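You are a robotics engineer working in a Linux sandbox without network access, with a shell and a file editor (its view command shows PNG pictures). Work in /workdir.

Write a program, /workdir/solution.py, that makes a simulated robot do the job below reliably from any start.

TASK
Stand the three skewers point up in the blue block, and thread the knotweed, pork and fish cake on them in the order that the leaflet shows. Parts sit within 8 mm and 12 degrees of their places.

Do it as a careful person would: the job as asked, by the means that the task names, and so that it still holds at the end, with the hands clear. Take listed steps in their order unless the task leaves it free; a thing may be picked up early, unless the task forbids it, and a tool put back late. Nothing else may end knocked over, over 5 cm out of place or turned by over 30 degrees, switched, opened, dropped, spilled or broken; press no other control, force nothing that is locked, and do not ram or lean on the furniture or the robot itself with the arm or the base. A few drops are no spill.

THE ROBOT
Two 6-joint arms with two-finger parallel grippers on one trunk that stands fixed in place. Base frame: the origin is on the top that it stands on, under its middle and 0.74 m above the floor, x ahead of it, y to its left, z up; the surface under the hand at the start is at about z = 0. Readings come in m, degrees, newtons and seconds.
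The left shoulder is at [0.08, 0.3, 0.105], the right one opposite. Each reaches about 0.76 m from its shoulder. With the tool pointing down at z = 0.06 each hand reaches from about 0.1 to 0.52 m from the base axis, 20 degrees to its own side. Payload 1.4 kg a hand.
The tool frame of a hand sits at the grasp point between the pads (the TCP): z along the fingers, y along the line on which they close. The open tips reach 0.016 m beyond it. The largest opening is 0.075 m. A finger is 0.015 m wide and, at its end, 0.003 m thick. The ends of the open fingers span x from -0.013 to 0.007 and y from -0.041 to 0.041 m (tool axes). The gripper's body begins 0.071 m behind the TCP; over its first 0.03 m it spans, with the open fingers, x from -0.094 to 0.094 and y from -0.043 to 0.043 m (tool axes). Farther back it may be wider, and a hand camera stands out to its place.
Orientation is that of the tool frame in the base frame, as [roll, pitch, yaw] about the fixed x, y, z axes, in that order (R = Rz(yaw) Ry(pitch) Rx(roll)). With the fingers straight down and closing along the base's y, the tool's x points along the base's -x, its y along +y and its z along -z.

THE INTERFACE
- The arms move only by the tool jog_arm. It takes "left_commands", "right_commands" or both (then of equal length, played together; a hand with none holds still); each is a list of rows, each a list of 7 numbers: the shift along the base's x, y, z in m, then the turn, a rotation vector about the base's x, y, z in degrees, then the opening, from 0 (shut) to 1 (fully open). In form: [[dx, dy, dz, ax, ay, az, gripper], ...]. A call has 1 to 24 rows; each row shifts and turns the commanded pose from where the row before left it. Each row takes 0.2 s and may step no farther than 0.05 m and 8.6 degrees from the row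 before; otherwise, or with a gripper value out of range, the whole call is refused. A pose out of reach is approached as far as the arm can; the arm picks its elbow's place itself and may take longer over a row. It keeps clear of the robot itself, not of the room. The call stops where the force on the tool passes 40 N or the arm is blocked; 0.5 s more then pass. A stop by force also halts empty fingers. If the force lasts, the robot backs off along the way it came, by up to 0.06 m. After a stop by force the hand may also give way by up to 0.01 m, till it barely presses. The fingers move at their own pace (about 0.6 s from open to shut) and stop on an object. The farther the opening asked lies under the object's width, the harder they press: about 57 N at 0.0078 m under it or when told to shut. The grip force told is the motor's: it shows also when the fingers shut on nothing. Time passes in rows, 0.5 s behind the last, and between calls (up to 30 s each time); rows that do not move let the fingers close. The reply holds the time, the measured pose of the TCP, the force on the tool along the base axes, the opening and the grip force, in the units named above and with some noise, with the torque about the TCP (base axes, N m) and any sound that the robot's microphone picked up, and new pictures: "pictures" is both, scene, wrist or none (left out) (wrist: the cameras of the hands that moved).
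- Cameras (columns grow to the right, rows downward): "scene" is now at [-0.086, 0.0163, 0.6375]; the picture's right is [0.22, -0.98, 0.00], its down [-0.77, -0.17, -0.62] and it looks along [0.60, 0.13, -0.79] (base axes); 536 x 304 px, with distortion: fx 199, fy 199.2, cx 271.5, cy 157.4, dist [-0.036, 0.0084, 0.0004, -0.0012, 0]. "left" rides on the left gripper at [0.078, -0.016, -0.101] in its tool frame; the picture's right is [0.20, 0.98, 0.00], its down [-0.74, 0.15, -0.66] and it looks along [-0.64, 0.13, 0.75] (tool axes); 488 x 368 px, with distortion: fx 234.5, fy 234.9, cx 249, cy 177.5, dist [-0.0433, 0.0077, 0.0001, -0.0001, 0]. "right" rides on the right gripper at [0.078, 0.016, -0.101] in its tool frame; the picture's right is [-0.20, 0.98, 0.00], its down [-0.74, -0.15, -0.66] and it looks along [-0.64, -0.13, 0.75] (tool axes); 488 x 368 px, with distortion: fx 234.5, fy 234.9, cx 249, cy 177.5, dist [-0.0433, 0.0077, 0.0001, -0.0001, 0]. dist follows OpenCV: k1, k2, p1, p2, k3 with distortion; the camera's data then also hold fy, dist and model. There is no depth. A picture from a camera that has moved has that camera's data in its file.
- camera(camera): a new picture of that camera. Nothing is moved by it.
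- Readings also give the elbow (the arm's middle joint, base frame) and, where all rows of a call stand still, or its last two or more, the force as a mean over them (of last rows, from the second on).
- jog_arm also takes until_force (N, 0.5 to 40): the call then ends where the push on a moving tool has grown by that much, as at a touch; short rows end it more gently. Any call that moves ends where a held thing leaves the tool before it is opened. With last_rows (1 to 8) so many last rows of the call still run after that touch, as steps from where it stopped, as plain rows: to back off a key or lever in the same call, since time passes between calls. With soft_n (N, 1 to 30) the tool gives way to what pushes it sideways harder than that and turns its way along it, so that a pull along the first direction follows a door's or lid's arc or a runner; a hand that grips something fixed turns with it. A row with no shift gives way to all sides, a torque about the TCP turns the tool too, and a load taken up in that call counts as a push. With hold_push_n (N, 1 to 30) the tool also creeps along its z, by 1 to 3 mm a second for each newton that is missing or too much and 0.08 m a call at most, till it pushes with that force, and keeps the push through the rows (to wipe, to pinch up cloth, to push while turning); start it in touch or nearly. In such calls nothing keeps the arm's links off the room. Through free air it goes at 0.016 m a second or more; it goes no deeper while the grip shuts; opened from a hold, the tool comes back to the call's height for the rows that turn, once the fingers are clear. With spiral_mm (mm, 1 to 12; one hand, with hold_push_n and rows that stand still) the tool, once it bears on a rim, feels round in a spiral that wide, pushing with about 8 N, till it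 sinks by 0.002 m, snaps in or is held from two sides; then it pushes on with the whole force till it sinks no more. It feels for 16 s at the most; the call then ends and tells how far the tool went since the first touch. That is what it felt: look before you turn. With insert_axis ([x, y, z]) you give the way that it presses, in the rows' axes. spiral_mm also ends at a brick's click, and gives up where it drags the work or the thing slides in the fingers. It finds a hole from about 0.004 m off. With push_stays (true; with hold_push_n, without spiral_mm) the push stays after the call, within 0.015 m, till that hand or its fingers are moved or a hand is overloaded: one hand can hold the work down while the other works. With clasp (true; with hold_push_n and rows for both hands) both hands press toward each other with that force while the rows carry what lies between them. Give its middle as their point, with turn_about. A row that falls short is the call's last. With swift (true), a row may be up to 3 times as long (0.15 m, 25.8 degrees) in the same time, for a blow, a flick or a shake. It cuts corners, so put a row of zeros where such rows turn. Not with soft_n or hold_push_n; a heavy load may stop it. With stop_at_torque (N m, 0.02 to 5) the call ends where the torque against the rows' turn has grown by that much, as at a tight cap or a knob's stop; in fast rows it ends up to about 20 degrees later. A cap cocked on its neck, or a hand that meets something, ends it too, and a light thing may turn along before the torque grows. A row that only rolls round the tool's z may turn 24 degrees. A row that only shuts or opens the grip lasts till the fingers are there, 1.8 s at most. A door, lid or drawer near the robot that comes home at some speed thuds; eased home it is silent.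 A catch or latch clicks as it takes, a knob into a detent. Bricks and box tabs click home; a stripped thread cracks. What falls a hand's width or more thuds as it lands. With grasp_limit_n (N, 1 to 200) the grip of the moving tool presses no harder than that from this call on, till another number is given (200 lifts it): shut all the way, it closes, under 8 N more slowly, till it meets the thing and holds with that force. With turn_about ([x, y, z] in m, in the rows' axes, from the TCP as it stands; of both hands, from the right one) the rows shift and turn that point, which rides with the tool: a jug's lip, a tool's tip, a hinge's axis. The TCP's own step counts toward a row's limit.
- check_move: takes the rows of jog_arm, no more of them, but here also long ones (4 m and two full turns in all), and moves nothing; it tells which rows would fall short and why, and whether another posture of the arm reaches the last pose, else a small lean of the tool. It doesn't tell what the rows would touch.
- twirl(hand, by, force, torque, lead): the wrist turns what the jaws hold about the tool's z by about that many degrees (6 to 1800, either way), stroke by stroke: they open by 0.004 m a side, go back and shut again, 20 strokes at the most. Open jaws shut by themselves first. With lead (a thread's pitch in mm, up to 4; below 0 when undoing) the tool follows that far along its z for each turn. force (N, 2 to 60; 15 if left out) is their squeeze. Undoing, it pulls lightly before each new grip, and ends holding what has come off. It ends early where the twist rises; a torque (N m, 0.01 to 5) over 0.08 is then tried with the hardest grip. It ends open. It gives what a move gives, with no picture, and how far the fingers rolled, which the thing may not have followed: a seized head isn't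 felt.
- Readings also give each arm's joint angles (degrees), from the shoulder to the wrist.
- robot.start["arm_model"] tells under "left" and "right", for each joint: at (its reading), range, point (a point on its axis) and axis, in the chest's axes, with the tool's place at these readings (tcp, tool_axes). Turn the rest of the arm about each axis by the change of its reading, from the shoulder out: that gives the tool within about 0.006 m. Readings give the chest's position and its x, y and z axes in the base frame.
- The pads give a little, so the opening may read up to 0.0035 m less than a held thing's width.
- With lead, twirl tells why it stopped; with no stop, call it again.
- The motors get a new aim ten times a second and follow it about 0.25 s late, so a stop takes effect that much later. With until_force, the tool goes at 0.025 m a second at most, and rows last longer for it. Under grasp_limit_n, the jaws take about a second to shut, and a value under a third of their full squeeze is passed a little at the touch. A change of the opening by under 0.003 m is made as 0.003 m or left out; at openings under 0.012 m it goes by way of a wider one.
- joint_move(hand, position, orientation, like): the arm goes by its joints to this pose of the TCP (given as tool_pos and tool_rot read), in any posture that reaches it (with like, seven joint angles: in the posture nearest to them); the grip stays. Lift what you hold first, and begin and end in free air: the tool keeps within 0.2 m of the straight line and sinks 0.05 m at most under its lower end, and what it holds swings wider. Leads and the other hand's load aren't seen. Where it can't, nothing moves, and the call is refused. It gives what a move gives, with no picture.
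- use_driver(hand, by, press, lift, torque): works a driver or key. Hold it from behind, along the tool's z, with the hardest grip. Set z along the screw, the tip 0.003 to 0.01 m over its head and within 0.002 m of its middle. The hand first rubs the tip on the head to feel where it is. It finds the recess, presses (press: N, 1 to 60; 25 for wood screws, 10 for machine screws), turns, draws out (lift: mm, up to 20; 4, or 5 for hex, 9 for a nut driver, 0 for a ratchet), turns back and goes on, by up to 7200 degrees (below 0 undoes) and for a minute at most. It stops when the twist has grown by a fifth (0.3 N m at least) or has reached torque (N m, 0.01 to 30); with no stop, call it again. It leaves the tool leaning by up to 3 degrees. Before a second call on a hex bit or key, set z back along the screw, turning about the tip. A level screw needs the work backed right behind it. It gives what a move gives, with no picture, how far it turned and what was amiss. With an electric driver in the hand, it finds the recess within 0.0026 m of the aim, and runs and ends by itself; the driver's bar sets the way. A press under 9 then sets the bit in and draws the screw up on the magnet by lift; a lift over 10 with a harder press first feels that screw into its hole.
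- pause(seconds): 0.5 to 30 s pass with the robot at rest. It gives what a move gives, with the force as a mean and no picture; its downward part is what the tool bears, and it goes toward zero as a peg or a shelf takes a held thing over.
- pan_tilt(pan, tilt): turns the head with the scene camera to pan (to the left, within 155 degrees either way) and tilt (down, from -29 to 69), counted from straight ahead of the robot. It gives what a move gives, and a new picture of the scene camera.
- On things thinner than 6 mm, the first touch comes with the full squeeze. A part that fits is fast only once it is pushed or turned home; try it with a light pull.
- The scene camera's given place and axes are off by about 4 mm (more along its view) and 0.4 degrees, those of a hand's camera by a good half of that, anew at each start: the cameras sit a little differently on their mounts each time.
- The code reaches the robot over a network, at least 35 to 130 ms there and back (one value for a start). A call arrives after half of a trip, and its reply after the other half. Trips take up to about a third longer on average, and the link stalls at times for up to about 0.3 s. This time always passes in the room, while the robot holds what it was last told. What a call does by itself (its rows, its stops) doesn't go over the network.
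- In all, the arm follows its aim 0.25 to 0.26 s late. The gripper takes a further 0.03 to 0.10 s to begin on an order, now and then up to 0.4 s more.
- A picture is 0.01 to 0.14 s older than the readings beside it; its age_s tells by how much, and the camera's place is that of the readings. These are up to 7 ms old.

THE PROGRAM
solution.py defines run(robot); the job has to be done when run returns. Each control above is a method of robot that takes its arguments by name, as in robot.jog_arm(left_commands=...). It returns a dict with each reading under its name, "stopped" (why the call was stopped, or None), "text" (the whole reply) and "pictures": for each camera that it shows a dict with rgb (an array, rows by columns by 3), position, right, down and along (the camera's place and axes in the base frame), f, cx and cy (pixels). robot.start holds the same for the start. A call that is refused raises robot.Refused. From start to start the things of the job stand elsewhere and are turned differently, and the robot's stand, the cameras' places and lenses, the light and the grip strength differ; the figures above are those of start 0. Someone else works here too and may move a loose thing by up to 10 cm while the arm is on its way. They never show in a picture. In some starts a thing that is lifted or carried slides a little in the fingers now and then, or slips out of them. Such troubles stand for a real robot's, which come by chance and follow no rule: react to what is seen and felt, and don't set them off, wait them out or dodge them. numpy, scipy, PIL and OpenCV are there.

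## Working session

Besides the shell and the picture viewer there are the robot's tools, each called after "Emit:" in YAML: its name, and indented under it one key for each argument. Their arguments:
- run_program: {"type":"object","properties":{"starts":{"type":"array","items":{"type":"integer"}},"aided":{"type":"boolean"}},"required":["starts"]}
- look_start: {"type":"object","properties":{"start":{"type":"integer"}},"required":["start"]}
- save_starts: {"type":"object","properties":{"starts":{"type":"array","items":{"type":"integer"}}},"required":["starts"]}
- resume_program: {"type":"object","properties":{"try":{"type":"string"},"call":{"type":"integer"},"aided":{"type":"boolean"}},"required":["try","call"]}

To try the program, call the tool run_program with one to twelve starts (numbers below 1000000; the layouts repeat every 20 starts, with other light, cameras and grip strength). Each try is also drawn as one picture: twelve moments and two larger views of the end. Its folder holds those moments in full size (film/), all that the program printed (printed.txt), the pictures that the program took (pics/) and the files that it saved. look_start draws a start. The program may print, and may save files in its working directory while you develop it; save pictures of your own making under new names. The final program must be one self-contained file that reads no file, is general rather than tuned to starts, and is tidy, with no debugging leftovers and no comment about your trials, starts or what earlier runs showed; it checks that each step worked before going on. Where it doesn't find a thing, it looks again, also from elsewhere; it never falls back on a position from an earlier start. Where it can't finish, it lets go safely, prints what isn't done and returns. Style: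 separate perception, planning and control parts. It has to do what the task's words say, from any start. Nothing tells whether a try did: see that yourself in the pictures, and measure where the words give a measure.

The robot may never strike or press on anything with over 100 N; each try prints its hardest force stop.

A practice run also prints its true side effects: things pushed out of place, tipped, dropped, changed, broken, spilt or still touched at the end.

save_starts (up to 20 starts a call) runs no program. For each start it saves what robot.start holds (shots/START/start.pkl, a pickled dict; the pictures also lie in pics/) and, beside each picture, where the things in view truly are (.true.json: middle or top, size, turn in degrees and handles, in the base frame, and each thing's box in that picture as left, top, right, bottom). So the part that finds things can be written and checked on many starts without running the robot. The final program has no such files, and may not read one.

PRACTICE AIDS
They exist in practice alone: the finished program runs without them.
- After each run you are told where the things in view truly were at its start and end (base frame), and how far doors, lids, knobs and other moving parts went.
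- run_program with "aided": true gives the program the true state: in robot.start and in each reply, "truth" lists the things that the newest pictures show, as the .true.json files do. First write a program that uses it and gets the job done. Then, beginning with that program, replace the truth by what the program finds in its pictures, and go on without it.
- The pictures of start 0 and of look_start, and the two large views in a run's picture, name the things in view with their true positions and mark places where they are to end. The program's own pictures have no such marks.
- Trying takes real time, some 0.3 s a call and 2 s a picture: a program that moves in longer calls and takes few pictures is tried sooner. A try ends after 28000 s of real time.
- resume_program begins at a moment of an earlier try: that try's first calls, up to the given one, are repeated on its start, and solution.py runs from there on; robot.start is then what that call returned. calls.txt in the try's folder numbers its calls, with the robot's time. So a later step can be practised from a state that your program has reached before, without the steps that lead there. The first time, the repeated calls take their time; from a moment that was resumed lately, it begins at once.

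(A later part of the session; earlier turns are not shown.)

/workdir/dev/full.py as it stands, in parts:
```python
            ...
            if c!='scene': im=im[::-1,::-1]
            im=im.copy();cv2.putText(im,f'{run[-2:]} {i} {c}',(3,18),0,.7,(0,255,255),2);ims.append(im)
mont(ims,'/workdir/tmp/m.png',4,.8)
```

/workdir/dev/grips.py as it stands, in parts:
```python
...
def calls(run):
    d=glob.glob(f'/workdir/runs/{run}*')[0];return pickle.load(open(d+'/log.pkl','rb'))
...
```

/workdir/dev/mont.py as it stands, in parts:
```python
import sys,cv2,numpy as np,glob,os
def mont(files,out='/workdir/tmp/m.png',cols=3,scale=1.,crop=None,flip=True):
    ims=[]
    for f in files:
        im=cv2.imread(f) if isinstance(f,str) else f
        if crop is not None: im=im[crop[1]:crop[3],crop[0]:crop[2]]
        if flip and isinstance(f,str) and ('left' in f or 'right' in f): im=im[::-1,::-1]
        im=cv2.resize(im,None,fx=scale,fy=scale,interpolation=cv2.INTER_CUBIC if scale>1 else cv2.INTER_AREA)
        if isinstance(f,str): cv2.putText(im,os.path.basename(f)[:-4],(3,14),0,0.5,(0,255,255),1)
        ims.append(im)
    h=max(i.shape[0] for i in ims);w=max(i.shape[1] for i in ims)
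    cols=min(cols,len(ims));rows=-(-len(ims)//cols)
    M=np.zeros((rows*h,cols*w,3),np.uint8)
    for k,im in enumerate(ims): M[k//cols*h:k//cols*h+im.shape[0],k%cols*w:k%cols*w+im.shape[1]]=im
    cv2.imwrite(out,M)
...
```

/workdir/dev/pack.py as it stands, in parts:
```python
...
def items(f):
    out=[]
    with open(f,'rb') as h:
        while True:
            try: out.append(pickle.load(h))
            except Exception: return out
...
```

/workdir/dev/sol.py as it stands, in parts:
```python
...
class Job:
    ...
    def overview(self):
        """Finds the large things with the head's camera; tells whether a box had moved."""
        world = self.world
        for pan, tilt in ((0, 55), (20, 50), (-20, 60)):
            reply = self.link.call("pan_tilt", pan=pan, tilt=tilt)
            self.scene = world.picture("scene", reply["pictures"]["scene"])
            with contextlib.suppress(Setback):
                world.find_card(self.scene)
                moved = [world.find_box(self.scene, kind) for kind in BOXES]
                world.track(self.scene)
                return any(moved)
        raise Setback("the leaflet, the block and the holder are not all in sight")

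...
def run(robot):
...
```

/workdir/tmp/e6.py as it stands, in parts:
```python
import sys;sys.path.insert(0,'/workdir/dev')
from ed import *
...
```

```bash
cd /workdir; cat dev/mont.py; cat runs/025_start46/pics/007_left.json; echo; ls dev; cat > dev/pp.py <<'E'
"""pp.py RUN calls... : pictures from a run's pics folder (hand pictures flipped)"""
import sys,glob,cv2,numpy as np
sys.path.insert(0,'/workdir/dev')
from mont import mont
ims=[];crop=False;cols=4;sc=.8
for arg in sys.argv[1:]:
    if arg=='c': crop=True;sc=1.1;continue
    if arg[0]=='x': cols,sc=int(arg[1]),float(arg[3:]);continue
    if '_' in arg: run=arg;continue
    a,_,b=arg.partition('-')
    for i in range(int(a),int(b or a)+1):
        for f in sorted(glob.glob(f'/workdir/runs/{run}/pics/{i:03d}_*.png')):
            im=cv2.imread(f);c=f.split('_')[-1][:-4]
            if c!='scene':
                im=im[::-1,::-1]
                if crop: im=im[110:,70:420]
            im=im.copy();cv2.putText(im,f'{run[-2:]} {i} {c}',(3,18),0,.6,(0,255,255),2);ims.append(im)
mont(ims,'/workdir/tmp/m.png',cols,sc)
E
python3 - <<'E'
import json,glob,numpy as np
for S in (46,47):
    T={int(l.split()[0]):float(l.split()[1]) for l in open(f'/workdir/runs/025_start{S}/calls.txt')}
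    out=[]
    for f in sorted(glob.glob(f'/workdir/runs/025_start{S}/pics/*_right.json')):
        d=json.load(open(f));p=d['position']
        if p[2]<.13 and p[1]<-.15: out.append((f.split('/')[-1][:3],np.round(p,2).tolist()))
    print(S,out)
E
```

```text
import sys,cv2,numpy as np,glob,os
def mont(files,out='/workdir/tmp/m.png',cols=3,scale=1.,crop=None,flip=True):
    ims=[]
    for f in files:
        im=cv2.imread(f) if isinstance(f,str) else f
        if crop is not None: im=im[crop[1]:crop[3],crop[0]:crop[2]]
        if flip and isinstance(f,str) and ('left' in f or 'right' in f): im=im[::-1,::-1]
        im=cv2.resize(im,None,fx=scale,fy=scale,interpolation=cv2.INTER_CUBIC if scale>1 else cv2.INTER_AREA)
        if isinstance(f,str): cv2.putText(im,os.path.basename(f)[:-4],(3,14),0,0.5,(0,255,255),1)
        ims.append(im)
    h=max(i.shape[0] for i in ims);w=max(i.shape[1] for i in ims)
    cols=min(cols,len(ims));rows=-(-len(ims)//cols)
    M=np.zeros((rows*h,cols*w,3),np.uint8)
    for k,im in enumerate(ims): M[k//cols*h:k//cols*h+im.shape[0],k%cols*w:k%cols*w+im.shape[1]]=im
    cv2.imwrite(out,M)
if __name__=='__main__':
    import argparse
    a=argparse.ArgumentParser();a.add_argument('f',nargs='+');a.add_argument('-c',type=int,default=3);a.add_argument('-s',type=float,default=1);a.add_argument('-o',default='/workdir/tmp/m.png');a.add_argument('--crop',type=int,nargs=4);a.add_argument('-n',action='store_true')
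    a=a.parse_args();mont(a.f,a.o,a.c,a.s,a.crop,not a.n)
{"position": [0.1561, 0.2067, 0.2815], "right": [-0.4624, 0.5383, -0.7046], "down": [0.5836, 0.783, 0.2152], "along": [0.6675, -0.3117, -0.6763], "f": 234.5, "cx": 249.0, "cy": 177.5, "fy": 234.9, "dist": [-0.0433, 0.0077, 0.0001, -0.0001, 0], "model": "radial", "age_s": 0.034}
__pycache__
a1.py
a2.py
boxfit.py
build.py
cam.py
cases.py
dry.py
ed.py
feas.py
feas2.py
full.py
fv.py
grip3.py
grips.py
inno.py
ins.py
jumps.py
kin.py
load.py
mont.py
mv.py
pack.py
pork.py
pork2.py
pv.py
replay.py
sol.py
src
t_col.py
t_held.py
t_leaf.py
t_rings.py
t_rings2.py
t_scene.py
t_survey.py
t_twist.py
t_twist2.py
t_twist3.py
t_twist4.py
tr.py
twist_data.py
v1.py
v2.py
v3.py
wrap.py
x1.py
x10.py
x11.py
x2.py
x3.py
x4.py
x5.py
x6.py
x7.py
x8.py
x9.py
xbase.py
46 [('243', [0.22, -0.21, 0.12]), ('274', [0.18, -0.38, 0.12]), ('347', [0.25, -0.21, 0.12]), ('423', [0.21, -0.27, 0.12]), ('500', [0.27, -0.38, 0.12]), ('570', [0.26, -0.29, 0.12])]
47 [('298', [0.23, -0.37, 0.12]), ('368', [0.24, -0.36, 0.11]), ('431', [0.2, -0.22, 0.11]), ('489', [0.14, -0.22, 0.11]), ('563', [0.19, -0.29, 0.12]), ('634', [0.2, -0.23, 0.11])]
```

```bash
cd /workdir; sed -n '236,260p;415,440p' runs/025_start46/calls.txt | tr '\n' ';'; echo; python3 dev/pp.py c 025_start46 243-256 423-440; cat dev/grip3.py; cat dev/x9.py dev/x10.py dev/x11.py
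```

```text
236 383.9 s camera;237 388.4 s jog_arm;238 393.5 s jog_arm;239 393.6 s camera;240 395.6 s jog_arm;241 396.5 s jog_arm;242 397.5 s jog_arm;243 398.5 s jog_arm;244 400.3 s jog_arm;245 401.2 s jog_arm;246 403.6 s jog_arm;247 405.8 s jog_arm;248 410.1 s jog_arm;249 414.8 s jog_arm;250 415.9 s jog_arm;251 416.0 s camera;252 416.3 s camera;253 418.0 s jog_arm;254 419.0 s jog_arm;255 420.0 s jog_arm;256 420.9 s jog_arm;257 421.0 s camera;258 421.3 s camera;259 427.4 s jog_arm;260 428.2 s jog_arm;415 693.7 s jog_arm;416 696.9 s jog_arm;417 697.0 s camera;418 698.4 s jog_arm;419 699.3 s jog_arm;420 700.3 s jog_arm;421 701.3 s jog_arm;422 703.1 s jog_arm;423 705.6 s jog_arm;424 707.8 s jog_arm;425 712.8 s jog_arm;426 716.1 s jog_arm;427 717.2 s jog_arm;428 717.3 s camera;429 717.5 s camera;430 718.8 s jog_arm;431 719.8 s jog_arm;432 720.9 s jog_arm;433 721.9 s jog_arm;434 721.9 s camera;435 722.1 s camera;436 723.4 s jog_arm;437 724.4 s jog_arm;438 725.4 s jog_arm;439 726.4 s jog_arm;440 726.4 s camera;
import sys,pickle,glob,numpy as np,os
rows=[]
for d in sorted(sum([glob.glob(f'/workdir/runs/{r}*') for r in sys.argv[1:]],[])):
    if not os.path.exists(d+'/log.pkl'): continue
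    st,log=pickle.load(open(d+'/log.pkl','rb'));last={'left':None,'right':None};t=0;pn=None
    for i,(n,a,r) in enumerate(log):
        for s in last:
            c=a.get(s+'_commands')
            if c and last[s] is not None and pn=='jog_arm' and len(c)==2 and not np.any(np.array(c)[:,:6]):
                rows.append((d[-11:],i+1,last[s],c[-1][6]*75,r[s+'_opening']*1000,r[s+'_grasp_force'],r['time_s']-t,bool(r['stopped']),a.get('grasp_limit_n',0)))
            if s+'_opening' in r: last[s]=r[s+'_opening']*1000
        t=r.get('time_s',t);pn=n
pickle.dump(rows,open('/workdir/tmp/grip3.pkl','wb'))
import pickle,numpy as np
def run(robot):
    rnd=np.random.default_rng(int(robot.start['left_tool_pos'][2]*1e4)+int(robot.start['right_tool_pos'][0]*1e5));out=[];sg=[1]
    def go(w,n,move=True):
        rows=[]
        for _ in range(n):
            sg[0]*=-1;rows.append([0,0,sg[0]*.0005*move,0,0,0,w/75])
        r=robot.jog_arm(left_commands=rows,right_commands=rows)
        return [r['time_s']]+[r[s+k] for s in ('left','right') for k in ('_opening','_grasp_force')]
    go(45,2,False)
    for i in range(130):
        up,ask=[(27.3,24),(31,24),(39,24),(27,25.2)][i%4];n=int(rnd.choice([1,1,2,3]))
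        if up<28: go(33,1,False)
        a=go(up,2,False);b=go(ask,n);c=go(ask,1);out.append((up,ask,n,a,b,c))
    pickle.dump(out,open('grip.pkl','wb'))
"""pork: variants of closing, repeated until it breaks"""
import wrap,sol,pickle
from sol import *
import wrap
from wrap import note
BLOCKS=np.array([(.271,-.018),(.235,.076),(.279,.053),(.263,-.005),(.207,-.006),(.322,-.018),(.211,.13),(.261,.009)])
VARIANTS=['pure8','move8','wide','lim1','small','wedge']
def carry_out(self):
    world,hands=self.world,self.hands.values()
    b=next(t for t in self.link.readings['truth'] if 'block' in t['name'])['centre'][:2];index=int(np.argmin(length(BLOCKS-b)))
    self.overview()
    world.things=[Thing("skewer","holder",in_slot("holder",i)[0]) for i in range(SKEWERS)]
    self.attempt(self.take_stock)
    hand=self.hands['right'];self.attempt(self.calibrate,self.hands['left'],2);self.attempt(self.calibrate,hand,5)
    world.stacks=[Stack(['pork']*4) for _ in range(3)]
    self.attempt(self.scan_trays)
    self.rest(self.hands['left'])
    def go(w,n=2,move=0,**k):
        t=self.link.readings['time_s'];hand.jaws=w/1000;tw=np.zeros((n,6));tw[:,5]=move*.0003*(-1)**np.arange(n);st=hand.send(tw,**k)
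        return '%.1f/%.1f%s(%.1f)'%(hand.opening*1000,hand.read('grasp_force'),'!'*bool(st),self.link.readings['time_s']-t)
    def truth(p):
        r=self.link.call('camera',camera='right');t=min((t for t in r['truth'] if t['name']=='pork roll'),key=lambda t:length(np.array(t['centre'])-p),default=None)
        return t and '(z%.0f t%s y%.0f)'%(t['centre'][2]*1000,t['tilt'],t['yaw'])
    for k,ring in enumerate(sorted(world.loose('pork'),key=lambda r:-r.local[1,3])):
        v=VARIANTS[(index*3+k)%len(VARIANTS)];out=[];zero=0
        try:
            poses=dict(ring_grasps(ring.local))[30];g=ring_gaps(world,hand,ring,poses,.039)
            best=np.argsort(-(np.minimum(g,.006)-strain(hand,poses)))[0]
            pick=Pick(0,hand,ring,inverse(ring.local)@poses[best],.039,RING_LIFT);pl=ring.local
            world.note_rings(self.approach(pick));goal=shifted(poses[best],(ring.local-pl)[:3,3])
            hand.slide(shifted(goal,.03*UP))
            if v=='wedge':
                for cyc in range(9):
                    go(36);hand.slide(shifted(goal,.024*UP));pl=ring.local;world.note_rings(self.look(hand));goal=shifted(goal,(ring.local-pl)[:3,3])
                    go(24);hand.settle(shifted(goal,.023*UP),PAD,.0005)
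                    hand.slide(goal,.003);e=apply(inverse(goal),apply(hand.pose,PAD))-PAD
                    a='e%.1f,%.1f,%.1f %.1f/%.1f'%(*e*1000,hand.opening*1000,hand.read('grasp_force'));hand.slide(shifted(goal,.03*UP),.007)
                    out.append(a+'>%.1f/%.1f%s'%(hand.opening*1000,hand.read('grasp_force'),truth(hand.pose[:3,3])))
                    hand.slide(shifted(goal,.001*UP),.005)
            else:
                hand.slide(goal,.008);hand.settle(goal,PAD,.001,2)
                for cyc in range(25 if v=='small' else 45):
                    if v=='pure8': go(31);r=go(24,8)
                    if v=='move8': go(31);r=go(24,8,1)
                    if v=='wide': go(39);r=go(24)
                    if v=='lim1': go(31,grasp_limit_n=200);r=go(24,6,grasp_limit_n=1)
                    if v=='small':
                        go(30)
                        for w in (27,24):
                            for ask in (w+1.2,w+1.0,w+.8,w+.6):
                                r=go(ask)
                                if hand.opening*1000<w+1.5: break
                    out.append(r);zero=zero+1 if hand.read('grasp_force')<.35 else 0
                    if zero>2: break
            go(39,grasp_limit_n=200);hand.slide(shifted(goal,.045*UP))
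        except Setback as e: note('G SET',e)
        note('G',k,v,len(out),*out)
Job.carry_out=carry_out
run=wrap.run
"""pork: variants of closing, repeated until it breaks"""
import wrap,sol,pickle
from sol import *
import wrap
from wrap import note
BLOCKS=np.array([(.271,-.018),(.235,.076),(.279,.053),(.263,-.005),(.207,-.006),(.322,-.018),(.211,.13),(.261,.009)])
VARIANTS=[(1,24),(1.5,24),(1,22),(2,24)]
def carry_out(self):
    world,hands=self.world,self.hands.values()
    b=next(t for t in self.link.readings['truth'] if 'block' in t['name'])['centre'][:2];index=int(np.argmin(length(BLOCKS-b)))
    self.overview()
    world.things=[Thing("skewer","holder",in_slot("holder",i)[0]) for i in range(SKEWERS)]
    self.attempt(self.take_stock)
    hand=self.hands['right'];self.attempt(self.calibrate,self.hands['left'],2);self.attempt(self.calibrate,hand,5)
    world.stacks=[Stack(['pork']*4) for _ in range(3)]
    self.attempt(self.scan_trays)
    self.rest(self.hands['left'])
    def go(w,n=2,move=0,**k):
        t=self.link.readings['time_s'];hand.jaws=w/1000;tw=np.zeros((n,6));tw[:,5]=move*.0003*(-1)**np.arange(n);st=hand.send(tw,**k)
        return '%.1f/%.1f%s(%.1f)'%(hand.opening*1000,hand.read('grasp_force'),'!'*bool(st),self.link.readings['time_s']-t)
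    def truth(p):
        r=self.link.call('camera',camera='right');t=min((t for t in r['truth'] if t['name']=='pork roll'),key=lambda t:length(np.array(t['centre'])-p),default=None)
        return t and '(z%.0f t%s y%.0f)'%(t['centre'][2]*1000,t['tilt'],t['yaw'])
    for k,ring in enumerate(sorted(world.loose('pork'),key=lambda r:-r.local[1,3])):
        v=VARIANTS[(index*3+k)%len(VARIANTS)];out=[];zero=0
        try:
            poses=dict(ring_grasps(ring.local))[30];g=ring_gaps(world,hand,ring,poses,.039)
            best=np.argsort(-(np.minimum(g,.006)-strain(hand,poses)))[0]
            pick=Pick(0,hand,ring,inverse(ring.local)@poses[best],.039,RING_LIFT);pl=ring.local
            world.note_rings(self.approach(pick));goal=shifted(poses[best],(ring.local-pl)[:3,3])
            hand.slide(shifted(goal,.03*UP))
            goal0=goal;c=ring.local[:3,3];f=lambda:'>%.1f/%.1f'%(hand.opening*1000,hand.read('grasp_force'))
            for cyc,ang in enumerate((0,12,-10,20,-2,-20,6,-14,16,-6,22,2,-18)):
                goal=on_table(c[0],c[1],ang*DEG)@on_table(-c[0],-c[1],0)@goal0
                hand.slide(goal,.008);hand.settle(goal,PAD,.001,2)
                r=go(v[1],4,grasp_limit_n=v[0]);zero=zero+1 if hand.read('grasp_force')<.35 else 0
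                if zero>2: break
                if not zero:
                    hand.slide(shifted(goal,.05*UP),.007);r+=f()
                    hand.slide(shifted(goal,(.03,0,.065)),.025);hand.slide(shifted(goal,.05*UP),.025);r+=f()+str(truth(hand.pose[:3,3]))
                    hand.slide(shifted(goal,.015*UP),.007);hand.slide(shifted(goal,.001*UP),.005)
                out.append(r);go(37,grasp_limit_n=200)
                out.append('['+go(v[1],4,grasp_limit_n=v[0])+']');go(37,grasp_limit_n=200)
            go(39,grasp_limit_n=200);hand.slide(shifted(goal,.045*UP))
        except Setback as e: note('G SET',e)
        note('G',k,v,len(out),*out)
Job.carry_out=carry_out
run=wrap.run
```

View /workdir/tmp/m.png

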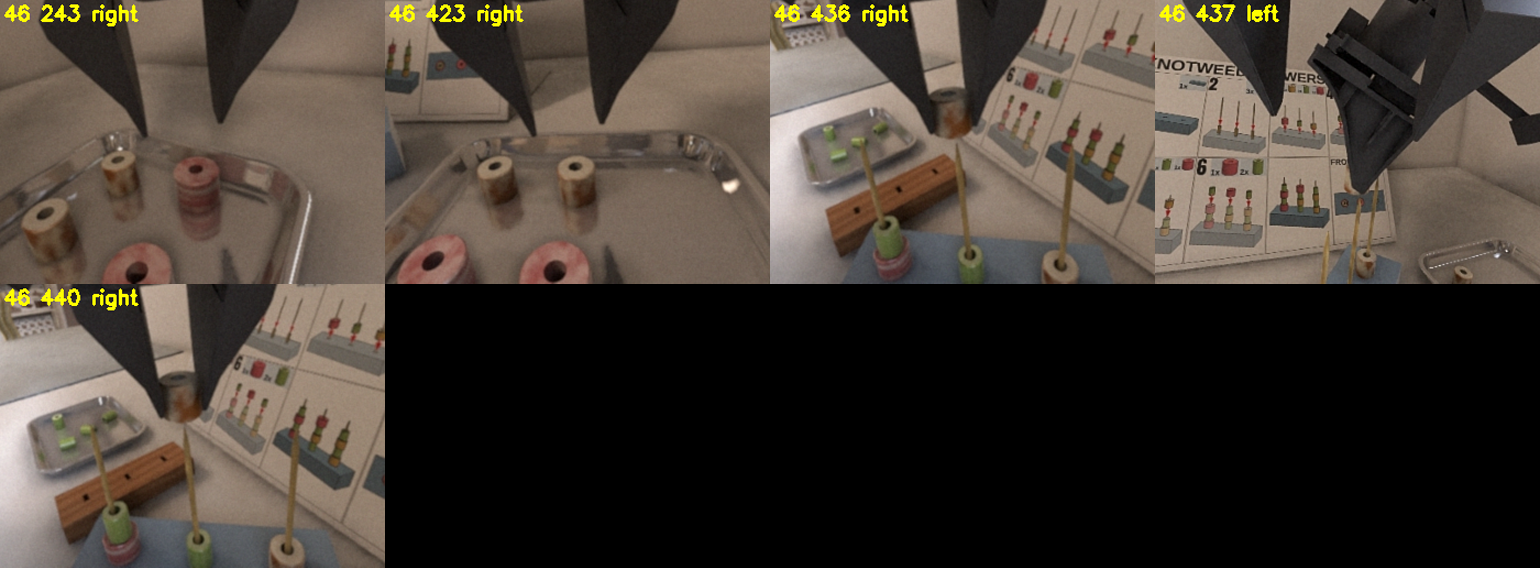

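```bash
cd /workdir; cat > dev/pp.py <<'E'
"""pp.py RUN calls... : pictures from a run's pics folder by call number (hand pictures flipped)"""
import sys,glob,cv2,numpy as np,json
sys.path.insert(0,'/workdir/dev')
from mont import mont
def index(run):
    d=f'/workdir/runs/{run}'
    calls=[l.split() for l in open(d+'/calls.txt')]
    cs=[int(c[0]) for c in calls if c[3] in('camera','pan_tilt')]
    fs=sorted((f for f in glob.glob(d+'/pics/*.png') if not f.split('/')[-1].startswith('000')),key=lambda f:int(f.split('/')[-1].split('_')[0]))
    assert len(cs)==len(fs),(len(cs),len(fs))
    return dict(zip(cs,fs)),{int(c[0]):(float(c[1]),c[3]) for c in calls}
if __name__=='__main__':
  ims=[];crop=False;cols=4;sc=.8
  for arg in sys.argv[1:]:
    if arg=='c': crop=True;sc=1.1;continue
    if arg[0]=='x': cols,sc=int(arg[1]),float(arg[3:]);continue
    if '_' in arg: run=arg;I,_=index(run);continue
    a,_,b=arg.partition('-')
    for i in range(int(a),int(b or a)+1):
        if i in I:
            f=I[i];im=cv2.imread(f);c=f.split('_')[-1][:-4]
            if c!='scene':
                im=im[::-1,::-1]
                if crop: im=im[110:,70:420]
            im=im.copy();cv2.putText(im,f'{run[-2:]} {i} {c}',(3,18),0,.6,(0,255,255),2);ims.append(im)
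  mont(ims,'/workdir/tmp/m.png',cols,sc)
E
python3 - <<'E'
import json,glob,numpy as np,sys
sys.path.insert(0,'/workdir/dev')
from pp import index
for S in (46,47):
    I,T=index(f'025_start{S}')
    for c,f in I.items():
        p=json.load(open(f[:-3]+'json'))['position']
        if 'right' in f and p[2]<.13 and p[1]<-.15: print(S,c,np.round(p,2),' '.join('%s%.1f'%(T[k][1][0],T[k][0]-T[k-1][0]) for k in range(c+1,min(c+14,max(T)))))
E
```

```text
46 210 [ 0.22 -0.21  0.12] j1.9 j1.0 j0.9 j1.0 j1.8 j1.0 j2.5 j3.0 p1.1 p1.1 p1.0 p1.1 j5.3
46 239 [ 0.18 -0.38  0.12] j2.0 j0.9 j1.0 j1.0 j1.8 j0.9 j2.4 j2.2 j4.3 j4.7 j1.1 c0.1 c0.3
46 307 [ 0.25 -0.21  0.12] j1.5 j1.0 j1.0 j1.0 j1.7 j1.8 j2.2 j3.7 j1.4 j5.9 j0.8 j1.2 c0.3
46 379 [ 0.21 -0.27  0.12] j1.7 j0.9 j1.0 j1.0 j1.8 j1.0 j2.5 j2.2 j4.1 j1.3 j4.7 j1.2 c0.1
46 453 [ 0.27 -0.38  0.12] j1.9 j1.2 j1.8 j1.0 j2.3 j2.2 j3.9 j1.4 j6.0 j1.6 j1.1 c0.1 c0.3
46 521 [ 0.26 -0.29  0.12] j1.8 j1.0 j1.0 j0.9 j1.8 j1.0 j1.0 j1.8 j2.2 j5.0 j2.7 j1.4 j6.0
47 261 [ 0.23 -0.37  0.12] j2.0 j1.0 j1.0 j1.8 j2.6 j1.1 j1.6 j5.4 j4.2 j3.7 j1.2 c0.1 c0.2
47 327 [ 0.24 -0.36  0.11] j1.7 j1.0 j1.8 j2.0 j2.2 j4.8 j2.7 j1.1 j5.8 j1.2 c0.1 c0.3 j1.4
47 386 [ 0.2  -0.22  0.11] j1.7 j0.9 j1.0 j1.8 j1.0 j2.5 j2.3 j3.6 j1.4 j4.9 j1.3 c0.0 c0.3
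47 442 [ 0.14 -0.22  0.11] j1.7 j1.0 j1.0 j1.0 j1.8 j1.0 j1.0 j2.7 p1.1 p1.1 j1.2 j2.5 p1.1
47 513 [ 0.19 -0.29  0.12] j1.6 j1.0 j1.0 j1.0 j1.8 j1.0 j1.0 j2.5 j2.2 j4.7 j3.7 j1.4 j5.6
47 581 [ 0.2  -0.23  0.11] j1.6 j0.9 j1.1 j1.0 j1.8 j1.0 j2.6 j2.2 j4.1 j4.9 j1.4 j4.4 j1.2
```

```bash
cd /workdir; python3 dev/pp.py c x5,0.9 025_start46 210-222 239 307-322 379 453-468 521-538
```

```text
(no output)
```

View /workdir/tmp/m.png

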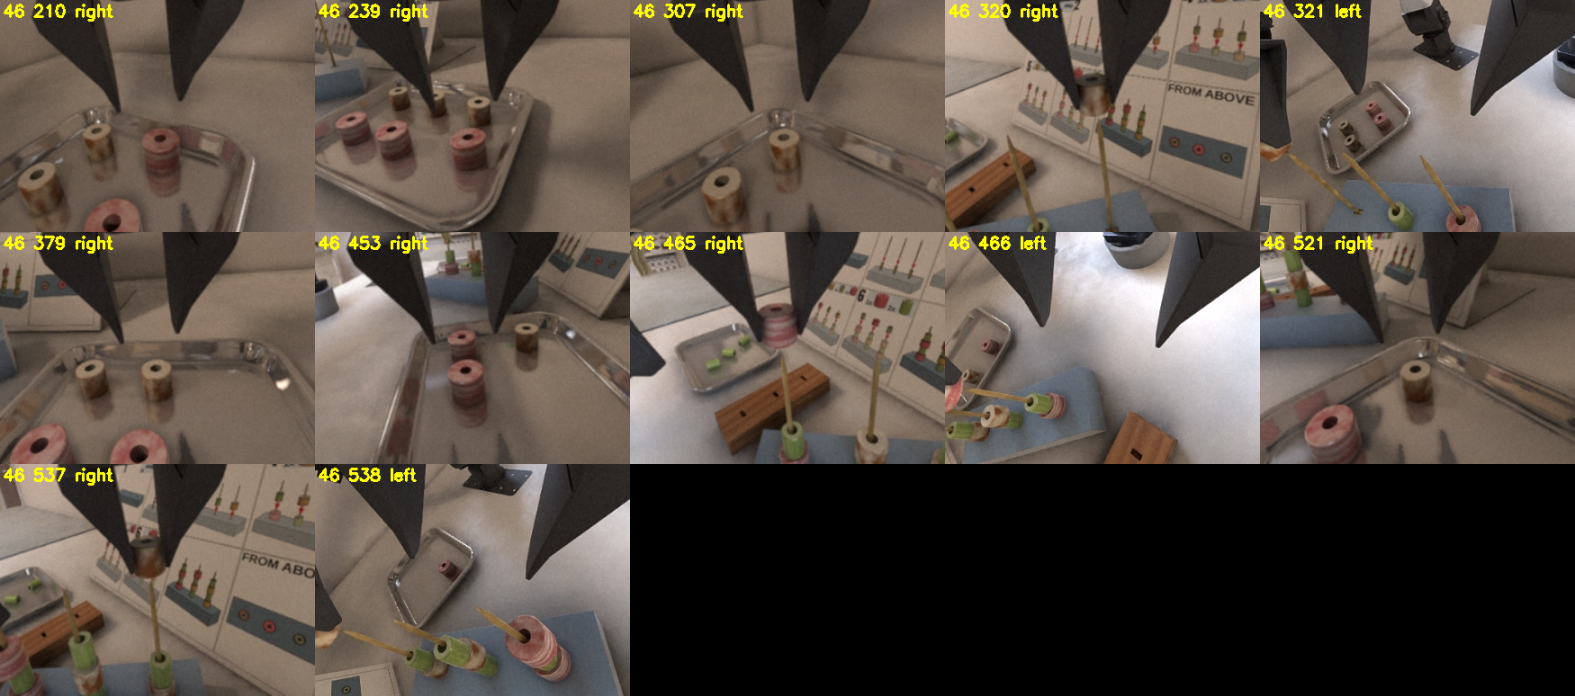

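```bash
cd /workdir; ls runs | sed 's/_start.*//' | uniq -c | tr '\n' ' '; echo; for r in runs/02[012]_*; do grep -h '\] G ' $r/notes.txt 2>/dev/null | cut -c1-330 | sed "s#^#${r:5} #"; done | head -60
```

```text
      1 002       1 003       1 004       4 005       2 006       1 007       1 008       1 009       1 010       1 011       8 012       1 013       8 014       4 015       8 016      10 017       4 018       4 019       4 020       8 021       8 022      10 023       8 024      12 025 
021_start12 [47] G 0 pure8 4 24.4/1.9(2.2) 25.2/0.1(2.4) 23.7/0.1(2.4) 23.7/0.1(2.4)
021_start12 [63] G 1 move8 4 24.1/2.1(2.3) 23.7/0.2(2.2) 23.7/0.1(2.2) 23.7/0.0(2.3)
021_start12 [78] G 2 wide 4 23.9/0.9(1.0) 23.7/0.0(1.9) 23.7/0.2(1.1) 23.7/0.0(1.2)
021_start13 [131] G 0 lim1 45 24.2/1.0(2.0) 24.4/0.2!(1.4) 23.7/0.9(2.0) 23.9/1.5!(1.9) 22.3/2.1(2.1) 24.8/2.5(2.0) 23.9/0.2!(1.3) 24.6/1.1(2.0) 24.6/1.0(2.0) 23.7/1.4(2.1) 24.8/0.8(1.9) 22.3/1.9(2.2) 24.6/1.5(2.1) 23.7/1.1(2.1) 24.4/2.2!(1.9) 24.2/3.0(1.9) 22.3/2.2(2.1) 24.6/1.1(2.1) 23.7/1.2(2.1) 23.9/1.4!(1.3) 22.3/2.2(1.8) 24.6/1.9(2.0)
021_start13 [203] G 1 small 11 23.9/1.3(1.0) 24.4/1.1(1.0) 24.6/0.8(1.0) 23.9/0.9(1.0) 23.9/0.9(1.1) 24.4/0.8(1.0) 24.4/0.9(1.1) 24.6/0.8(1.1) 25.5/0.1(1.0) 25.5/0.0(1.0) 25.5/0.0(1.1)
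021_start13 [314] G 2 wedge 9 e-8.1,-1.2,-9.9 23.7/0.3>23.7/0.1(z11 t0 y-106) e-9.1,-2.4,-8.2 23.7/0.4>23.7/0.1(z11 t0 y-113) e-8.9,-5.6,-8.4 23.7/0.6>23.7/0.1(z11 t0 y-113) e-6.4,-0.7,-8.3 23.7/0.7>23.7/0.0(z11 t0 y-116) e-7.5,-3.3,-8.3 23.7/1.6>23.7/0.0(z11 t0 y-116) e-9.6,-2.9,-8.1 23.9/1.1>23.7/0.0(z11 t0 y-120) e-8.3,-5.0,-7.5 24.2/1.3
021_start14 [131] G 0 lim1 45 24.4/2.4(2.0) 24.6/1.8(1.9) 26.9/0.7(1.9) 27.1/1.1(1.8) 24.4/1.9(2.2) 24.6/1.3(2.0) 26.9/1.0(1.9) 26.9/1.3(1.9) 24.4/2.3(2.2) 24.6/1.6(2.0) 26.9/1.1(1.8) 25.0/0.9(1.8) 24.4/1.7(2.1) 24.6/1.4(1.9) 24.8/1.0(1.9) 27.1/1.4(2.0) 25.2/0.8(1.8) 24.6/1.4(1.9) 25.6/1.5(1.9) 26.9/1.2(2.0) 25.2/1.1(1.8) 25.2/1.3(2.0) 24.6
021_start14 [262] G 1 small 25 22.9/4.2(1.0) 25.2/10.6(1.7) 24.4/1.8(1.2) 24.6/1.6(1.0) 25.0/0.8(1.2) 24.4/2.1(1.2) 24.8/1.8(1.0) 25.2/1.2(1.2) 24.4/1.9(1.2) 24.6/1.2(1.1) 25.0/1.1(1.1) 24.1/1.1(1.0) 24.6/2.3(1.0) 24.1/2.7(1.0) 24.6/2.3(1.0) 24.8/1.6(1.0) 23.9/2.5(0.9) 24.1/0.6(1.5) 24.6/1.7(1.0) 24.8/2.1(0.9) 24.1/1.8(0.9) 24.6/3.0(1.0) 25
021_start14 [366] G 2 wedge 9 e-6.5,-1.9,-8.5 23.9/1.9>23.5/0.0(z12 t0 y-85) e-6.4,-1.2,-9.5 23.9/0.3>23.7/0.0(z11 t0 y-84) e-4.9,-2.2,-9.8 23.9/0.5>23.9/0.0(z11 t0 y-85) e-5.4,-2.4,-7.0 24.1/1.3>23.9/0.1(z11 t0 y-82) e-6.1,-1.6,-7.2 24.4/1.2>24.1/0.1(z11 t0 y-82) e-6.6,-2.4,-8.6 24.4/0.0>24.1/0.1(z11 t0 y-83) e-5.5,-1.5,-7.1 24.6/0.9>24.4/
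021_start15 [86] G 0 pure8 15 24.4/1.7(2.5) 23.8/2.1!(1.0) 24.2/1.9(2.4) 23.0/3.8(2.6) 24.4/1.8(2.4) 23.4/3.2!(1.1) 23.6/2.3!(1.1) 23.6/2.1!(1.1) 23.8/0.7(2.4) 24.0/1.3(2.3) 24.0/1.7(3.4) 24.2/1.9(2.2) 24.4/0.1(2.8) 24.4/0.0(2.4) 24.4/0.1(2.4)
021_start15 [103] G 1 move8 5 23.6/2.2!(1.0) 24.0/1.7!(1.0) 24.0/0.0(2.6) 24.0/0.0(2.4) 24.0/0.0(2.4)
021_start15 [119] G 2 wide 4 22.8/5.2!(1.0) 23.6/0.0(1.2) 23.6/0.0(1.2) 23.6/0.1(1.2)
021_start16 [54] G 0 pure8 7 23.2/2.4(2.3) 22.7/1.9(2.6) 24.1/3.1!(1.8) 24.1/1.5(2.4) 23.8/0.1(2.6) 23.8/0.0(2.3) 23.8/0.0(2.2)
021_start16 [87] G 1 move8 13 24.1/1.6(2.4) 22.7/2.3(2.4) 24.1/1.2(2.4) 23.8/1.5!(1.4) 24.1/0.6!(1.2) 22.4/2.2(2.3) 22.4/2.5(2.2) 25.2/0.0(2.6) 25.2/0.0(2.6) 22.4/2.3(2.2) 25.2/0.1(2.6) 23.5/0.0(2.6) 23.5/0.0(2.2)
021_start16 [104] G 2 wide 5 23.8/1.5(1.4) 23.8/0.5(1.1) 24.1/0.1(1.6) 24.1/0.1(1.2) 24.1/0.1(1.1)
021_start18 [130] G 0 lim1 45 24.3/2.3(1.8) 24.6/2.2(1.9) 24.0/1.1!(1.2) 22.4/2.0(2.3) 24.6/1.3(2.0) 24.3/2.0!(1.4) 24.3/1.3(2.0) 24.6/1.2(1.9) 24.3/2.4(1.9) 24.6/1.7(2.0) 23.7/2.1(1.9) 24.3/2.0(2.0) 25.0/1.8(2.0) 24.0/1.3!(1.2) 24.3/1.7(2.1) 23.0/2.9(2.2) 25.0/0.5(2.0) 22.4/1.7(2.0) 25.0/2.5(2.0) 22.7/4.2(1.8) 24.0/2.5(2.0) 24.3/1.7(1.9) 2
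021_start18 [180] G 1 small 7 25.0/1.7(1.0) 24.3/1.6(0.9) 24.3/0.7(0.9) 24.6/0.8(0.9) 25.6/0.0(1.0) 25.6/0.0(1.0) 25.6/0.1(1.0)
021_start18 [280] G 2 wedge 9 e-7.0,-0.8,-9.7 23.7/0.4>23.7/0.0(z11 t0 y-94) e-7.0,-1.4,-8.8 24.0/0.6>23.7/0.1(z10 t0 y-101) e-8.0,-3.6,-7.8 24.0/0.4>24.0/0.1(z10 t0 y-101) e-7.7,-3.4,-8.8 24.0/0.4>24.0/0.1(z10 t0 y-102) e-0.4,-0.1,-1.1 24.0/0.0>24.0/0.1(z10 t0 y-113) e-2.0,-1.6,-1.6 24.0/0.0>24.0/0.1(z10 t0 y-113) e-1.9,-0.7,-1.5 24.0/0.0>
021_start3 [128] G 0 lim1 45 24.1/1.4(2.0) 24.5/1.3(2.0) 23.8/1.7!(1.2) 24.1/1.0!(2.1) 24.8/2.4(2.0) 24.5/4.3(1.8) 24.1/4.0(1.9) 24.8/3.0(2.0) 24.1/2.3(2.0) 22.8/2.4(2.1) 24.1/2.5!(2.2) 24.5/2.0(1.9) 24.8/1.8(1.9) 24.1/2.4!(1.2) 24.5/2.3(1.9) 24.1/2.5(1.9) 24.5/2.4(2.0) 22.8/1.5(2.2) 24.1/2.1(1.8) 24.1/1.6(1.9) 24.5/1.7(1.9) 24.1/1.9(2.0) 
021_start3 [217] G 1 small 14 24.5/1.0(1.0) 26.2/0.0(1.0) 24.8/2.7(1.0) 24.1/2.6(1.0) 24.5/1.7(1.0) 24.1/1.7(1.0) 24.1/1.7(0.9) 24.5/1.9(0.9) 24.1/1.8(0.9) 24.1/1.9(1.0) 24.5/1.9(1.5) 25.5/0.1(0.9) 25.5/0.0(1.0) 25.5/0.1(0.9)
021_start3 [320] G 2 wedge 9 e-7.0,1.0,-6.8 23.8/0.8>23.5/0.0(z10 t0 y-85) e-6.6,0.9,-7.5 23.8/0.4>23.8/0.1(z10 t0 y-85) e-7.4,2.9,-7.5 23.8/0.7>23.8/0.1(z10 t0 y-84) e-7.6,3.0,-6.8 23.8/0.4>23.8/0.0(z10 t0 y-84) e-7.7,4.1,-6.4 23.8/0.7>23.8/0.1(z10 t0 y-83) e-6.4,2.6,-6.9 23.8/0.2>23.8/0.0(z10 t0 y-78) e-6.3,2.1,-7.3 23.8/0.1>23.8/0.0(z10
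021_start9 [53] G 0 pure8 7 22.6/2.5!(0.9) 23.8/0.7(2.2) 23.9/1.5(2.2) 24.1/1.1(2.6) 23.9/0.0(2.2) 23.9/0.0(2.4) 23.9/0.0(2.5)
021_start9 [66] G 1 move8 3 23.9/0.0(2.4) 23.9/0.1(2.4) 23.9/0.1(2.4)
021_start9 [85] G 2 wide 6 23.2/1.9!(1.0) 22.6/2.1(1.8) 23.9/0.9(1.0) 23.9/0.3(1.2) 23.8/0.1(1.9) 23.8/0.0(1.2)
022_start12 [202] G 0 (1, 24) 26 24.4/1.6(1.9)>24.4/1.9>24.4/1.6(z64 t0 y-90) [24.6/1.4(2.0)] 24.8/1.6(1.9)>24.8/1.6>24.8/1.0(z62 t0 y-89) [25.0/1.3(1.7)] 25.2/0.9(2.0)>25.2/1.0>25.2/1.3(z64 t0 y-88) [24.4/0.8(2.0)] 24.6/1.6(1.9)>24.6/1.8>24.6/1.4(z63 t0 y-86) [23.9/2.6!(1.9)] 25.2/0.8(1.8)>25.2/0.9>25.2/1.2(z64 t0 y-85) [24.4/1.5(2.0)] 24.
022_start12 [356] G 1 (1.5, 24) 26 22.7/1.8(2.0)>22.7/1.8>22.7/2.2(z66 t0 y-92) [23.9/1.4(2.0)] 24.8/0.8(2.5)>24.8/1.0>24.8/1.1(z65 t0 y-91) [23.9/1.1(2.0)] 25.2/1.9(2.2)>25.2/0.6>25.2/0.9(z64 t0 y-84) [24.6/2.2(2.0)] 21.2/3.7!(2.3)>24.8/2.6>24.8/2.2(z60 t0 y-72) [24.1/2.0!(2.2)] 24.6/1.7(2.0)>24.6/1.4>24.6/1.8(z64 t1 y-73) [24.6/1.7!(2.1)]
022_start12 [514] G 2 (1, 22) 26 24.6/1.3(2.2)>24.6/1.5>24.6/1.3(z65 t1 y-92) [24.8/1.2(2.2)] 25.0/0.6(2.0)>21.4/4.1>21.4/3.6(z61 t0 y-92) [24.6/0.9(2.1)] 22.7/4.3(2.2)>22.7/4.1>22.7/3.9(z65 t0 y-93) [25.0/1.4(2.0)] 25.2/0.5(1.9)>21.0/4.7>21.0/4.2(z13 t1 y-87) [24.4/1.3(2.2)] 24.6/1.7(2.2)>24.6/1.0>24.6/1.9(z65 t1 y-88) [26.7/1.0(2.0)] 23.9
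022_start13 [115] G 0 (2, 24) 14 23.7/3.6(2.3)>23.7/3.4>23.7/3.3(z60 t0 y-85) [23.9/2.2(2.0)] 24.2/0.8(2.0)>24.4/2.1>24.6/4.0(z63 t0 y-73) [23.7/0.2!(1.8)] 24.4/1.5(2.3)>24.4/1.8>24.4/1.8(z64 t0 y-73) [24.6/1.4(2.1)] 23.9/1.2(2.1)>23.9/1.7>23.9/1.7(z64 t0 y-65) [24.2/1.4!(2.3)] 23.0/5.0!(1.9)>23.7/0.1>23.7/0.1(z12 t0 y-67) [23.7/0.0(2.0)] 2
022_start13 [147] G 1 (1, 24) 6 26.0/2.1(2.2)>20.7/0.1>23.7/0.0(z12 t0 y-133) [24.6/0.0(1.8)] 23.7/0.1(2.2) [23.7/0.1(2.0)] 23.7/0.0(2.1) [23.7/0.1(2.1)]
022_start13 [309] G 2 (1.5, 24) 26 22.3/2.5!(1.9)>22.3/1.9>22.3/2.4(z62 t0 y-97) [22.5/2.2(2.1)] 24.8/1.5(2.1)>24.8/1.4>24.8/1.8(z62 t0 y-91) [24.2/2.1!(1.9)] 24.4/1.4(2.1)>24.4/2.2>24.4/1.8(z63 t0 y-92) [24.6/0.8(2.0)] 24.2/1.8!(1.9)>24.2/1.6>24.2/2.0(z63 t0 y-94) [24.4/1.2(2.0)] 24.6/1.1(2.1)>24.6/1.5>24.6/2.0(z62 t0 y-94) [23.9/1.6(2.0)]
022_start14 [188] G 0 (2, 24) 26 23.5/2.2(2.2)>23.5/2.2>23.5/2.3(z64 t0 y-86) [23.9/1.4!(1.6)] 24.4/2.2(2.2)>24.4/2.0>24.4/1.7(z65 t1 y-84) [24.6/1.6(2.0)] 22.3/3.2(1.8)>22.3/2.7>22.3/2.8(z64 t0 y-83) [24.6/2.0(2.0)] 23.9/1.8!(1.5)>23.9/2.0>23.9/2.1(z64 t1 y-85) [24.1/0.2!(1.9)] 24.8/1.9(2.0)>24.8/1.2>24.8/1.9(z64 t1 y-98) [24.1/2.2!(1.6)] 
022_start14 [221] G 1 (1, 24) 6 24.4/1.6(2.1)>24.4/0.9>24.1/0.1(z12 t0 y-84) [24.6/0.1(1.9)] 21.8/0.2(2.5) [21.8/0.2(2.3)] 21.8/0.1(2.5) [23.9/0.1(1.9)]
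022_start14 [301] G 2 (1.5, 24) 14 24.1/1.8!(1.8)>24.1/2.0>24.1/1.9(z63 t0 y-93) [24.4/1.3(2.0)] 23.7/0.8!(1.7)>23.9/3.8>23.9/2.4(z62 t0 y-95) [24.4/1.7(2.0)] 25.4/1.1(2.0)>25.4/1.2>25.4/0.8(z63 t0 y-94) [24.8/1.4(2.0)] 23.7/0.8!(1.6)>24.1/2.5>24.1/2.3(z62 t0 y-87) [22.7/2.5(2.2)] 23.9/0.5!(1.8)>23.9/0.0>23.9/0.0(z12 t0 y-86) [23.9/0.0(1.9)
022_start15 [185] G 0 (1, 22) 26 22.4/0.9(2.9)>21.8/2.8>21.8/3.0(z61 t1 y-106) [24.2/2.3(2.3)] 24.4/1.1(2.2)>24.4/0.9>24.4/1.4(z62 t0 y-107) [23.8/1.5(2.2)] 25.0/1.2(2.0)>25.0/1.4>25.0/1.4(z63 t1 y-102) [24.4/2.3(2.3)] 24.6/1.2(2.2)>24.6/1.3>24.6/1.6(z62 t0 y-103) [24.0/2.2(2.6)] 24.4/1.4(2.2)>24.4/1.3>24.4/1.3(z63 t0 y-104) [24.6/1.7(2.2)]
022_start15 [343] G 1 (2, 24) 26 24.4/1.8(2.2)>24.4/1.5>24.4/1.4(z64 t1 y-86) [22.0/2.8!(1.7)] 24.4/1.3(2.0)>24.4/1.8>24.4/1.4(z64 t1 y-73) [23.8/1.2(2.0)] 24.2/1.9!(2.4)>24.4/1.9>24.4/1.7(z64 t0 y-76) [24.4/1.7(2.0)] 24.0/2.0!(1.6)>24.0/2.5>24.0/2.0(z63 t0 y-76) [22.0/3.5!(1.6)] 22.0/4.4!(2.1)>22.4/2.1>22.4/3.0(z60 t1 y-76) [23.6/0.8(2.0)]
022_start15 [457] G 2 (1, 24) 20 24.6/2.0(2.0)>24.6/2.1>24.6/1.9(z65 t1 y-90) [26.8/1.1(2.0)] 24.0/0.5!(1.8)>24.0/2.0>24.0/1.7(z64 t0 y-89) [25.2/1.1(2.0)] 24.4/1.4(2.0)>24.4/0.9>24.4/0.9(z65 t0 y-91) [23.8/1.5!(1.4)] 24.2/1.3(2.3)>24.2/1.2>24.2/1.2(z12 t0 y-85) [24.4/1.3(2.1)] 25.6/0.8(2.0)>25.6/1.7>25.6/1.7(z64 t1 y-106) [23.8/1.3(2.0)] 2
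022_start16 [187] G 0 (1, 22) 26 23.5/1.6(2.7)>23.5/1.4>23.5/1.5(z65 t1 y-85) [24.6/1.1(2.2)] 26.9/0.7(2.0)>26.9/0.9>26.9/1.1(z63 t0 y-83) [24.1/1.5(2.2)] 24.4/1.3(2.2)>24.4/1.3>24.4/1.4(z64 t1 y-82) [24.6/1.3(2.2)] 24.9/1.6(2.2)>24.9/1.4>24.9/1.6(z62 t0 y-84) [25.2/1.3(2.1)] 24.4/0.8(2.1)>24.4/0.9>24.6/2.9(z60 t1 y-81) [22.4/2.8(1.9)] 22.7
022_start16 [340] G 1 (2, 24) 26 24.1/1.6(2.2)>24.1/1.5>24.1/1.5(z64 t0 y-94) [24.4/0.7(2.0)] 23.0/2.1(2.4)>23.0/2.1>23.0/2.2(z63 t1 y-96) [24.4/1.1(2.0)] 24.6/1.8(2.0)>24.6/1.6>24.6/1.6(z64 t1 y-95) [24.1/2.3(2.2)] 24.4/2.1(2.0)>24.4/1.1>24.4/0.6(z62 t0 y-96) [21.3/4.8!(1.9)] 24.6/1.4(2.0)>24.6/1.2>24.6/0.9(z62 t0 y-84) [24.1/2.0(2.2)] 22.
022_start16 [501] G 2 (1, 24) 26 25.2/1.2(2.2)>25.2/1.2>25.2/1.2(z64 t0 y-88) [24.4/1.9(2.0)] 26.6/0.9(2.0)>26.6/1.4>26.6/0.7(z64 t0 y-87) [24.9/1.3(1.8)] 24.1/1.0!(2.0)>24.1/0.8>24.1/0.9(z64 t0 y-87) [24.4/1.7(2.0)] 24.6/1.1(2.0)>24.6/1.0>24.6/1.2(z63 t0 y-91) [23.8/1.0!(1.6)] 24.1/2.2(2.0)>24.1/2.1>24.1/2.2(z65 t0 y-90) [24.4/1.0(2.0)] 24
022_start18 [159] G 0 (1.5, 24) 24 23.7/3.5(2.2)>23.7/3.3>23.7/3.8(z63 t0 y-92) [24.0/1.7!(2.1)] 24.3/1.2(2.0)>24.3/1.8>24.3/1.7(z63 t0 y-89) [24.6/0.5(2.0)] 24.6/0.3(2.0) [24.0/2.1(1.9)] 24.3/1.5(1.9)>24.3/0.9>24.3/1.2(z62 t0 y-108) [22.1/2.4!(1.7)] 24.3/1.9(2.0)>24.3/1.9>24.3/2.0(z62 t0 y-117) [24.6/1.9(2.0)] 24.0/1.9!(1.6)>24.0/1.5>24.0/
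022_start18 [316] G 1 (1, 22) 26 25.9/0.9(2.1)>25.9/0.3>25.9/0.6(z64 t0 y-90) [24.3/1.8(2.1)] 24.6/1.4(2.1)>24.6/1.7>24.6/1.3(z64 t1 y-90) [24.0/1.7(2.1)] 25.3/0.7(2.2)>25.3/1.3>25.3/0.7(z63 t0 y-89) [24.3/1.0(2.2)] 24.6/0.7(2.1)>24.6/0.8>24.6/0.8(z64 t0 y-91) [23.7/0.9(2.2)] 24.3/1.6(2.0)>24.3/2.2>24.3/1.8(z63 t0 y-93) [24.6/1.4(2.1)] 24.3
022_start18 [460] G 2 (2, 24) 26 24.6/1.8(2.0)>24.6/2.0>25.0/3.4(z65 t0 y-92) [22.4/1.8(2.0)] 22.1/2.5!(1.8)>22.4/2.4>22.4/1.8(z58 t1 y-81) [23.7/0.9(2.0)] 24.3/1.7(2.2)>24.3/1.9>24.3/2.2(z64 t0 y-80) [24.6/1.5(2.0)] 24.0/1.0!(1.7)>24.0/1.2>24.0/1.2(z63 t0 y-77) [22.4/2.4(1.9)] 24.3/2.0!(2.0)>24.0/1.2>24.3/2.1(z64 t0 y-77) [24.6/1.6(2.0)] 2
022_start3 [150] G 0 (1.5, 24) 22 24.1/1.7(2.1)>24.1/1.8>24.1/1.4(z63 t1 y-86) [24.8/2.3(1.9)] 24.5/0.0(2.5) [23.8/1.5(2.0)] 24.1/1.8(2.2)>24.1/1.5>24.1/2.1(z64 t0 y-74) [24.8/1.3(2.0)] 23.8/1.3!(1.6)>23.8/1.3>23.8/1.0(z63 t0 y-72) [24.1/0.7!(1.6)] 24.5/1.5(2.0)>24.5/2.5>24.5/2.0(z64 t1 y-67) [24.8/1.6(2.0)] 24.1/0.8(2.0)>24.1/2.5>24.1/2.5
022_start3 [301] G 1 (1, 22) 26 23.5/3.3(2.1)>23.5/3.4>23.5/3.2(z63 t0 y-86) [24.5/4.5(2.1)] 24.5/1.5(2.4)>21.8/0.0>21.8/0.1(z12 t0 y-74) [20.7/0.0(2.2)] 20.7/0.9(2.2)>20.7/1.4>20.7/1.3(z64 t0 y-76) [21.1/0.8(2.1)] 21.4/1.8(2.2)>21.4/1.4>21.4/1.9(z63 t0 y-75) [22.4/0.0(2.0)] 21.8/0.6(2.1)>21.8/1.1>21.8/1.0(z64 t1 y-76) [21.8/1.3(2.1)] 21.1
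022_start3 [447] G 2 (2, 24) 26 22.8/1.8(2.6)>22.8/2.6>22.8/3.0(z63 t0 y-86) [24.5/3.1(2.0)] 22.1/2.5!(1.6)>22.4/1.9>22.4/1.4(z63 t1 y-74) [24.1/3.1(2.0)] 24.1/1.9(2.2)>24.1/1.5>24.1/2.2(z64 t1 y-74) [24.5/1.3(1.9)] 22.4/2.8(1.7)>22.4/3.2>22.4/3.2(z12 t0 y-69) [24.8/2.0(2.0)] 24.1/2.5(2.1)>24.1/1.1>24.1/2.1(z63 t1 y-70) [24.5/1.8(2.0)] 23.
022_start9 [193] G 0 (1, 24) 26 24.1/1.6(2.0)>24.1/1.3>24.3/1.4(z65 t1 y-85) [24.3/0.9(2.0)] 25.6/1.3(2.0)>25.6/1.5>25.6/1.0(z62 t0 y-81) [23.9/1.1(2.2)] 24.1/2.1(2.1)>24.1/2.2>24.1/2.0(z65 t0 y-75) [24.3/1.5(2.0)] 24.7/1.4(2.0)>24.7/1.2>24.7/1.4(z64 t0 y-76) [26.8/0.8(2.0)] 23.9/1.9!(1.6)>23.9/1.1>23.9/1.2(z62 t0 y-78) [24.1/0.1!(1.9)] 24
022_start9 [237] G 1 (1.5, 24) 8 21.7/3.7!(2.1)>23.8/0.0>23.8/0.0(z12 t0 y-86) [24.1/0.8!(1.6)] 21.9/4.2!(1.9)>22.4/3.1>22.4/3.7(z63 t1 y-83) [24.3/0.1!(2.2)] 24.3/0.0(2.0) [22.4/0.3(2.0)] 22.4/0.2(2.2) [24.3/0.0(2.0)]
022_start9 [386] G 2 (1, 22) 26 23.8/1.1(2.4)>23.9/3.7>23.9/3.5(z63 t0 y-101) [24.3/1.5(2.2)] 21.7/3.2!(2.9)>21.7/3.2>21.7/3.4(z64 t1 y-88) [24.9/1.8(2.0)] 24.3/1.8(2.4)>24.3/1.4>24.3/1.6(z65 t0 y-90) [24.5/1.5(2.2)] 23.8/1.0(2.2)>23.9/1.5>24.1/3.5(z62 t0 y-81) [24.1/0.9(2.2)] 24.5/2.2(2.3)>24.5/1.5>24.5/1.8(z64 t0 y-81) [22.4/4.2(2.0)] 20
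```

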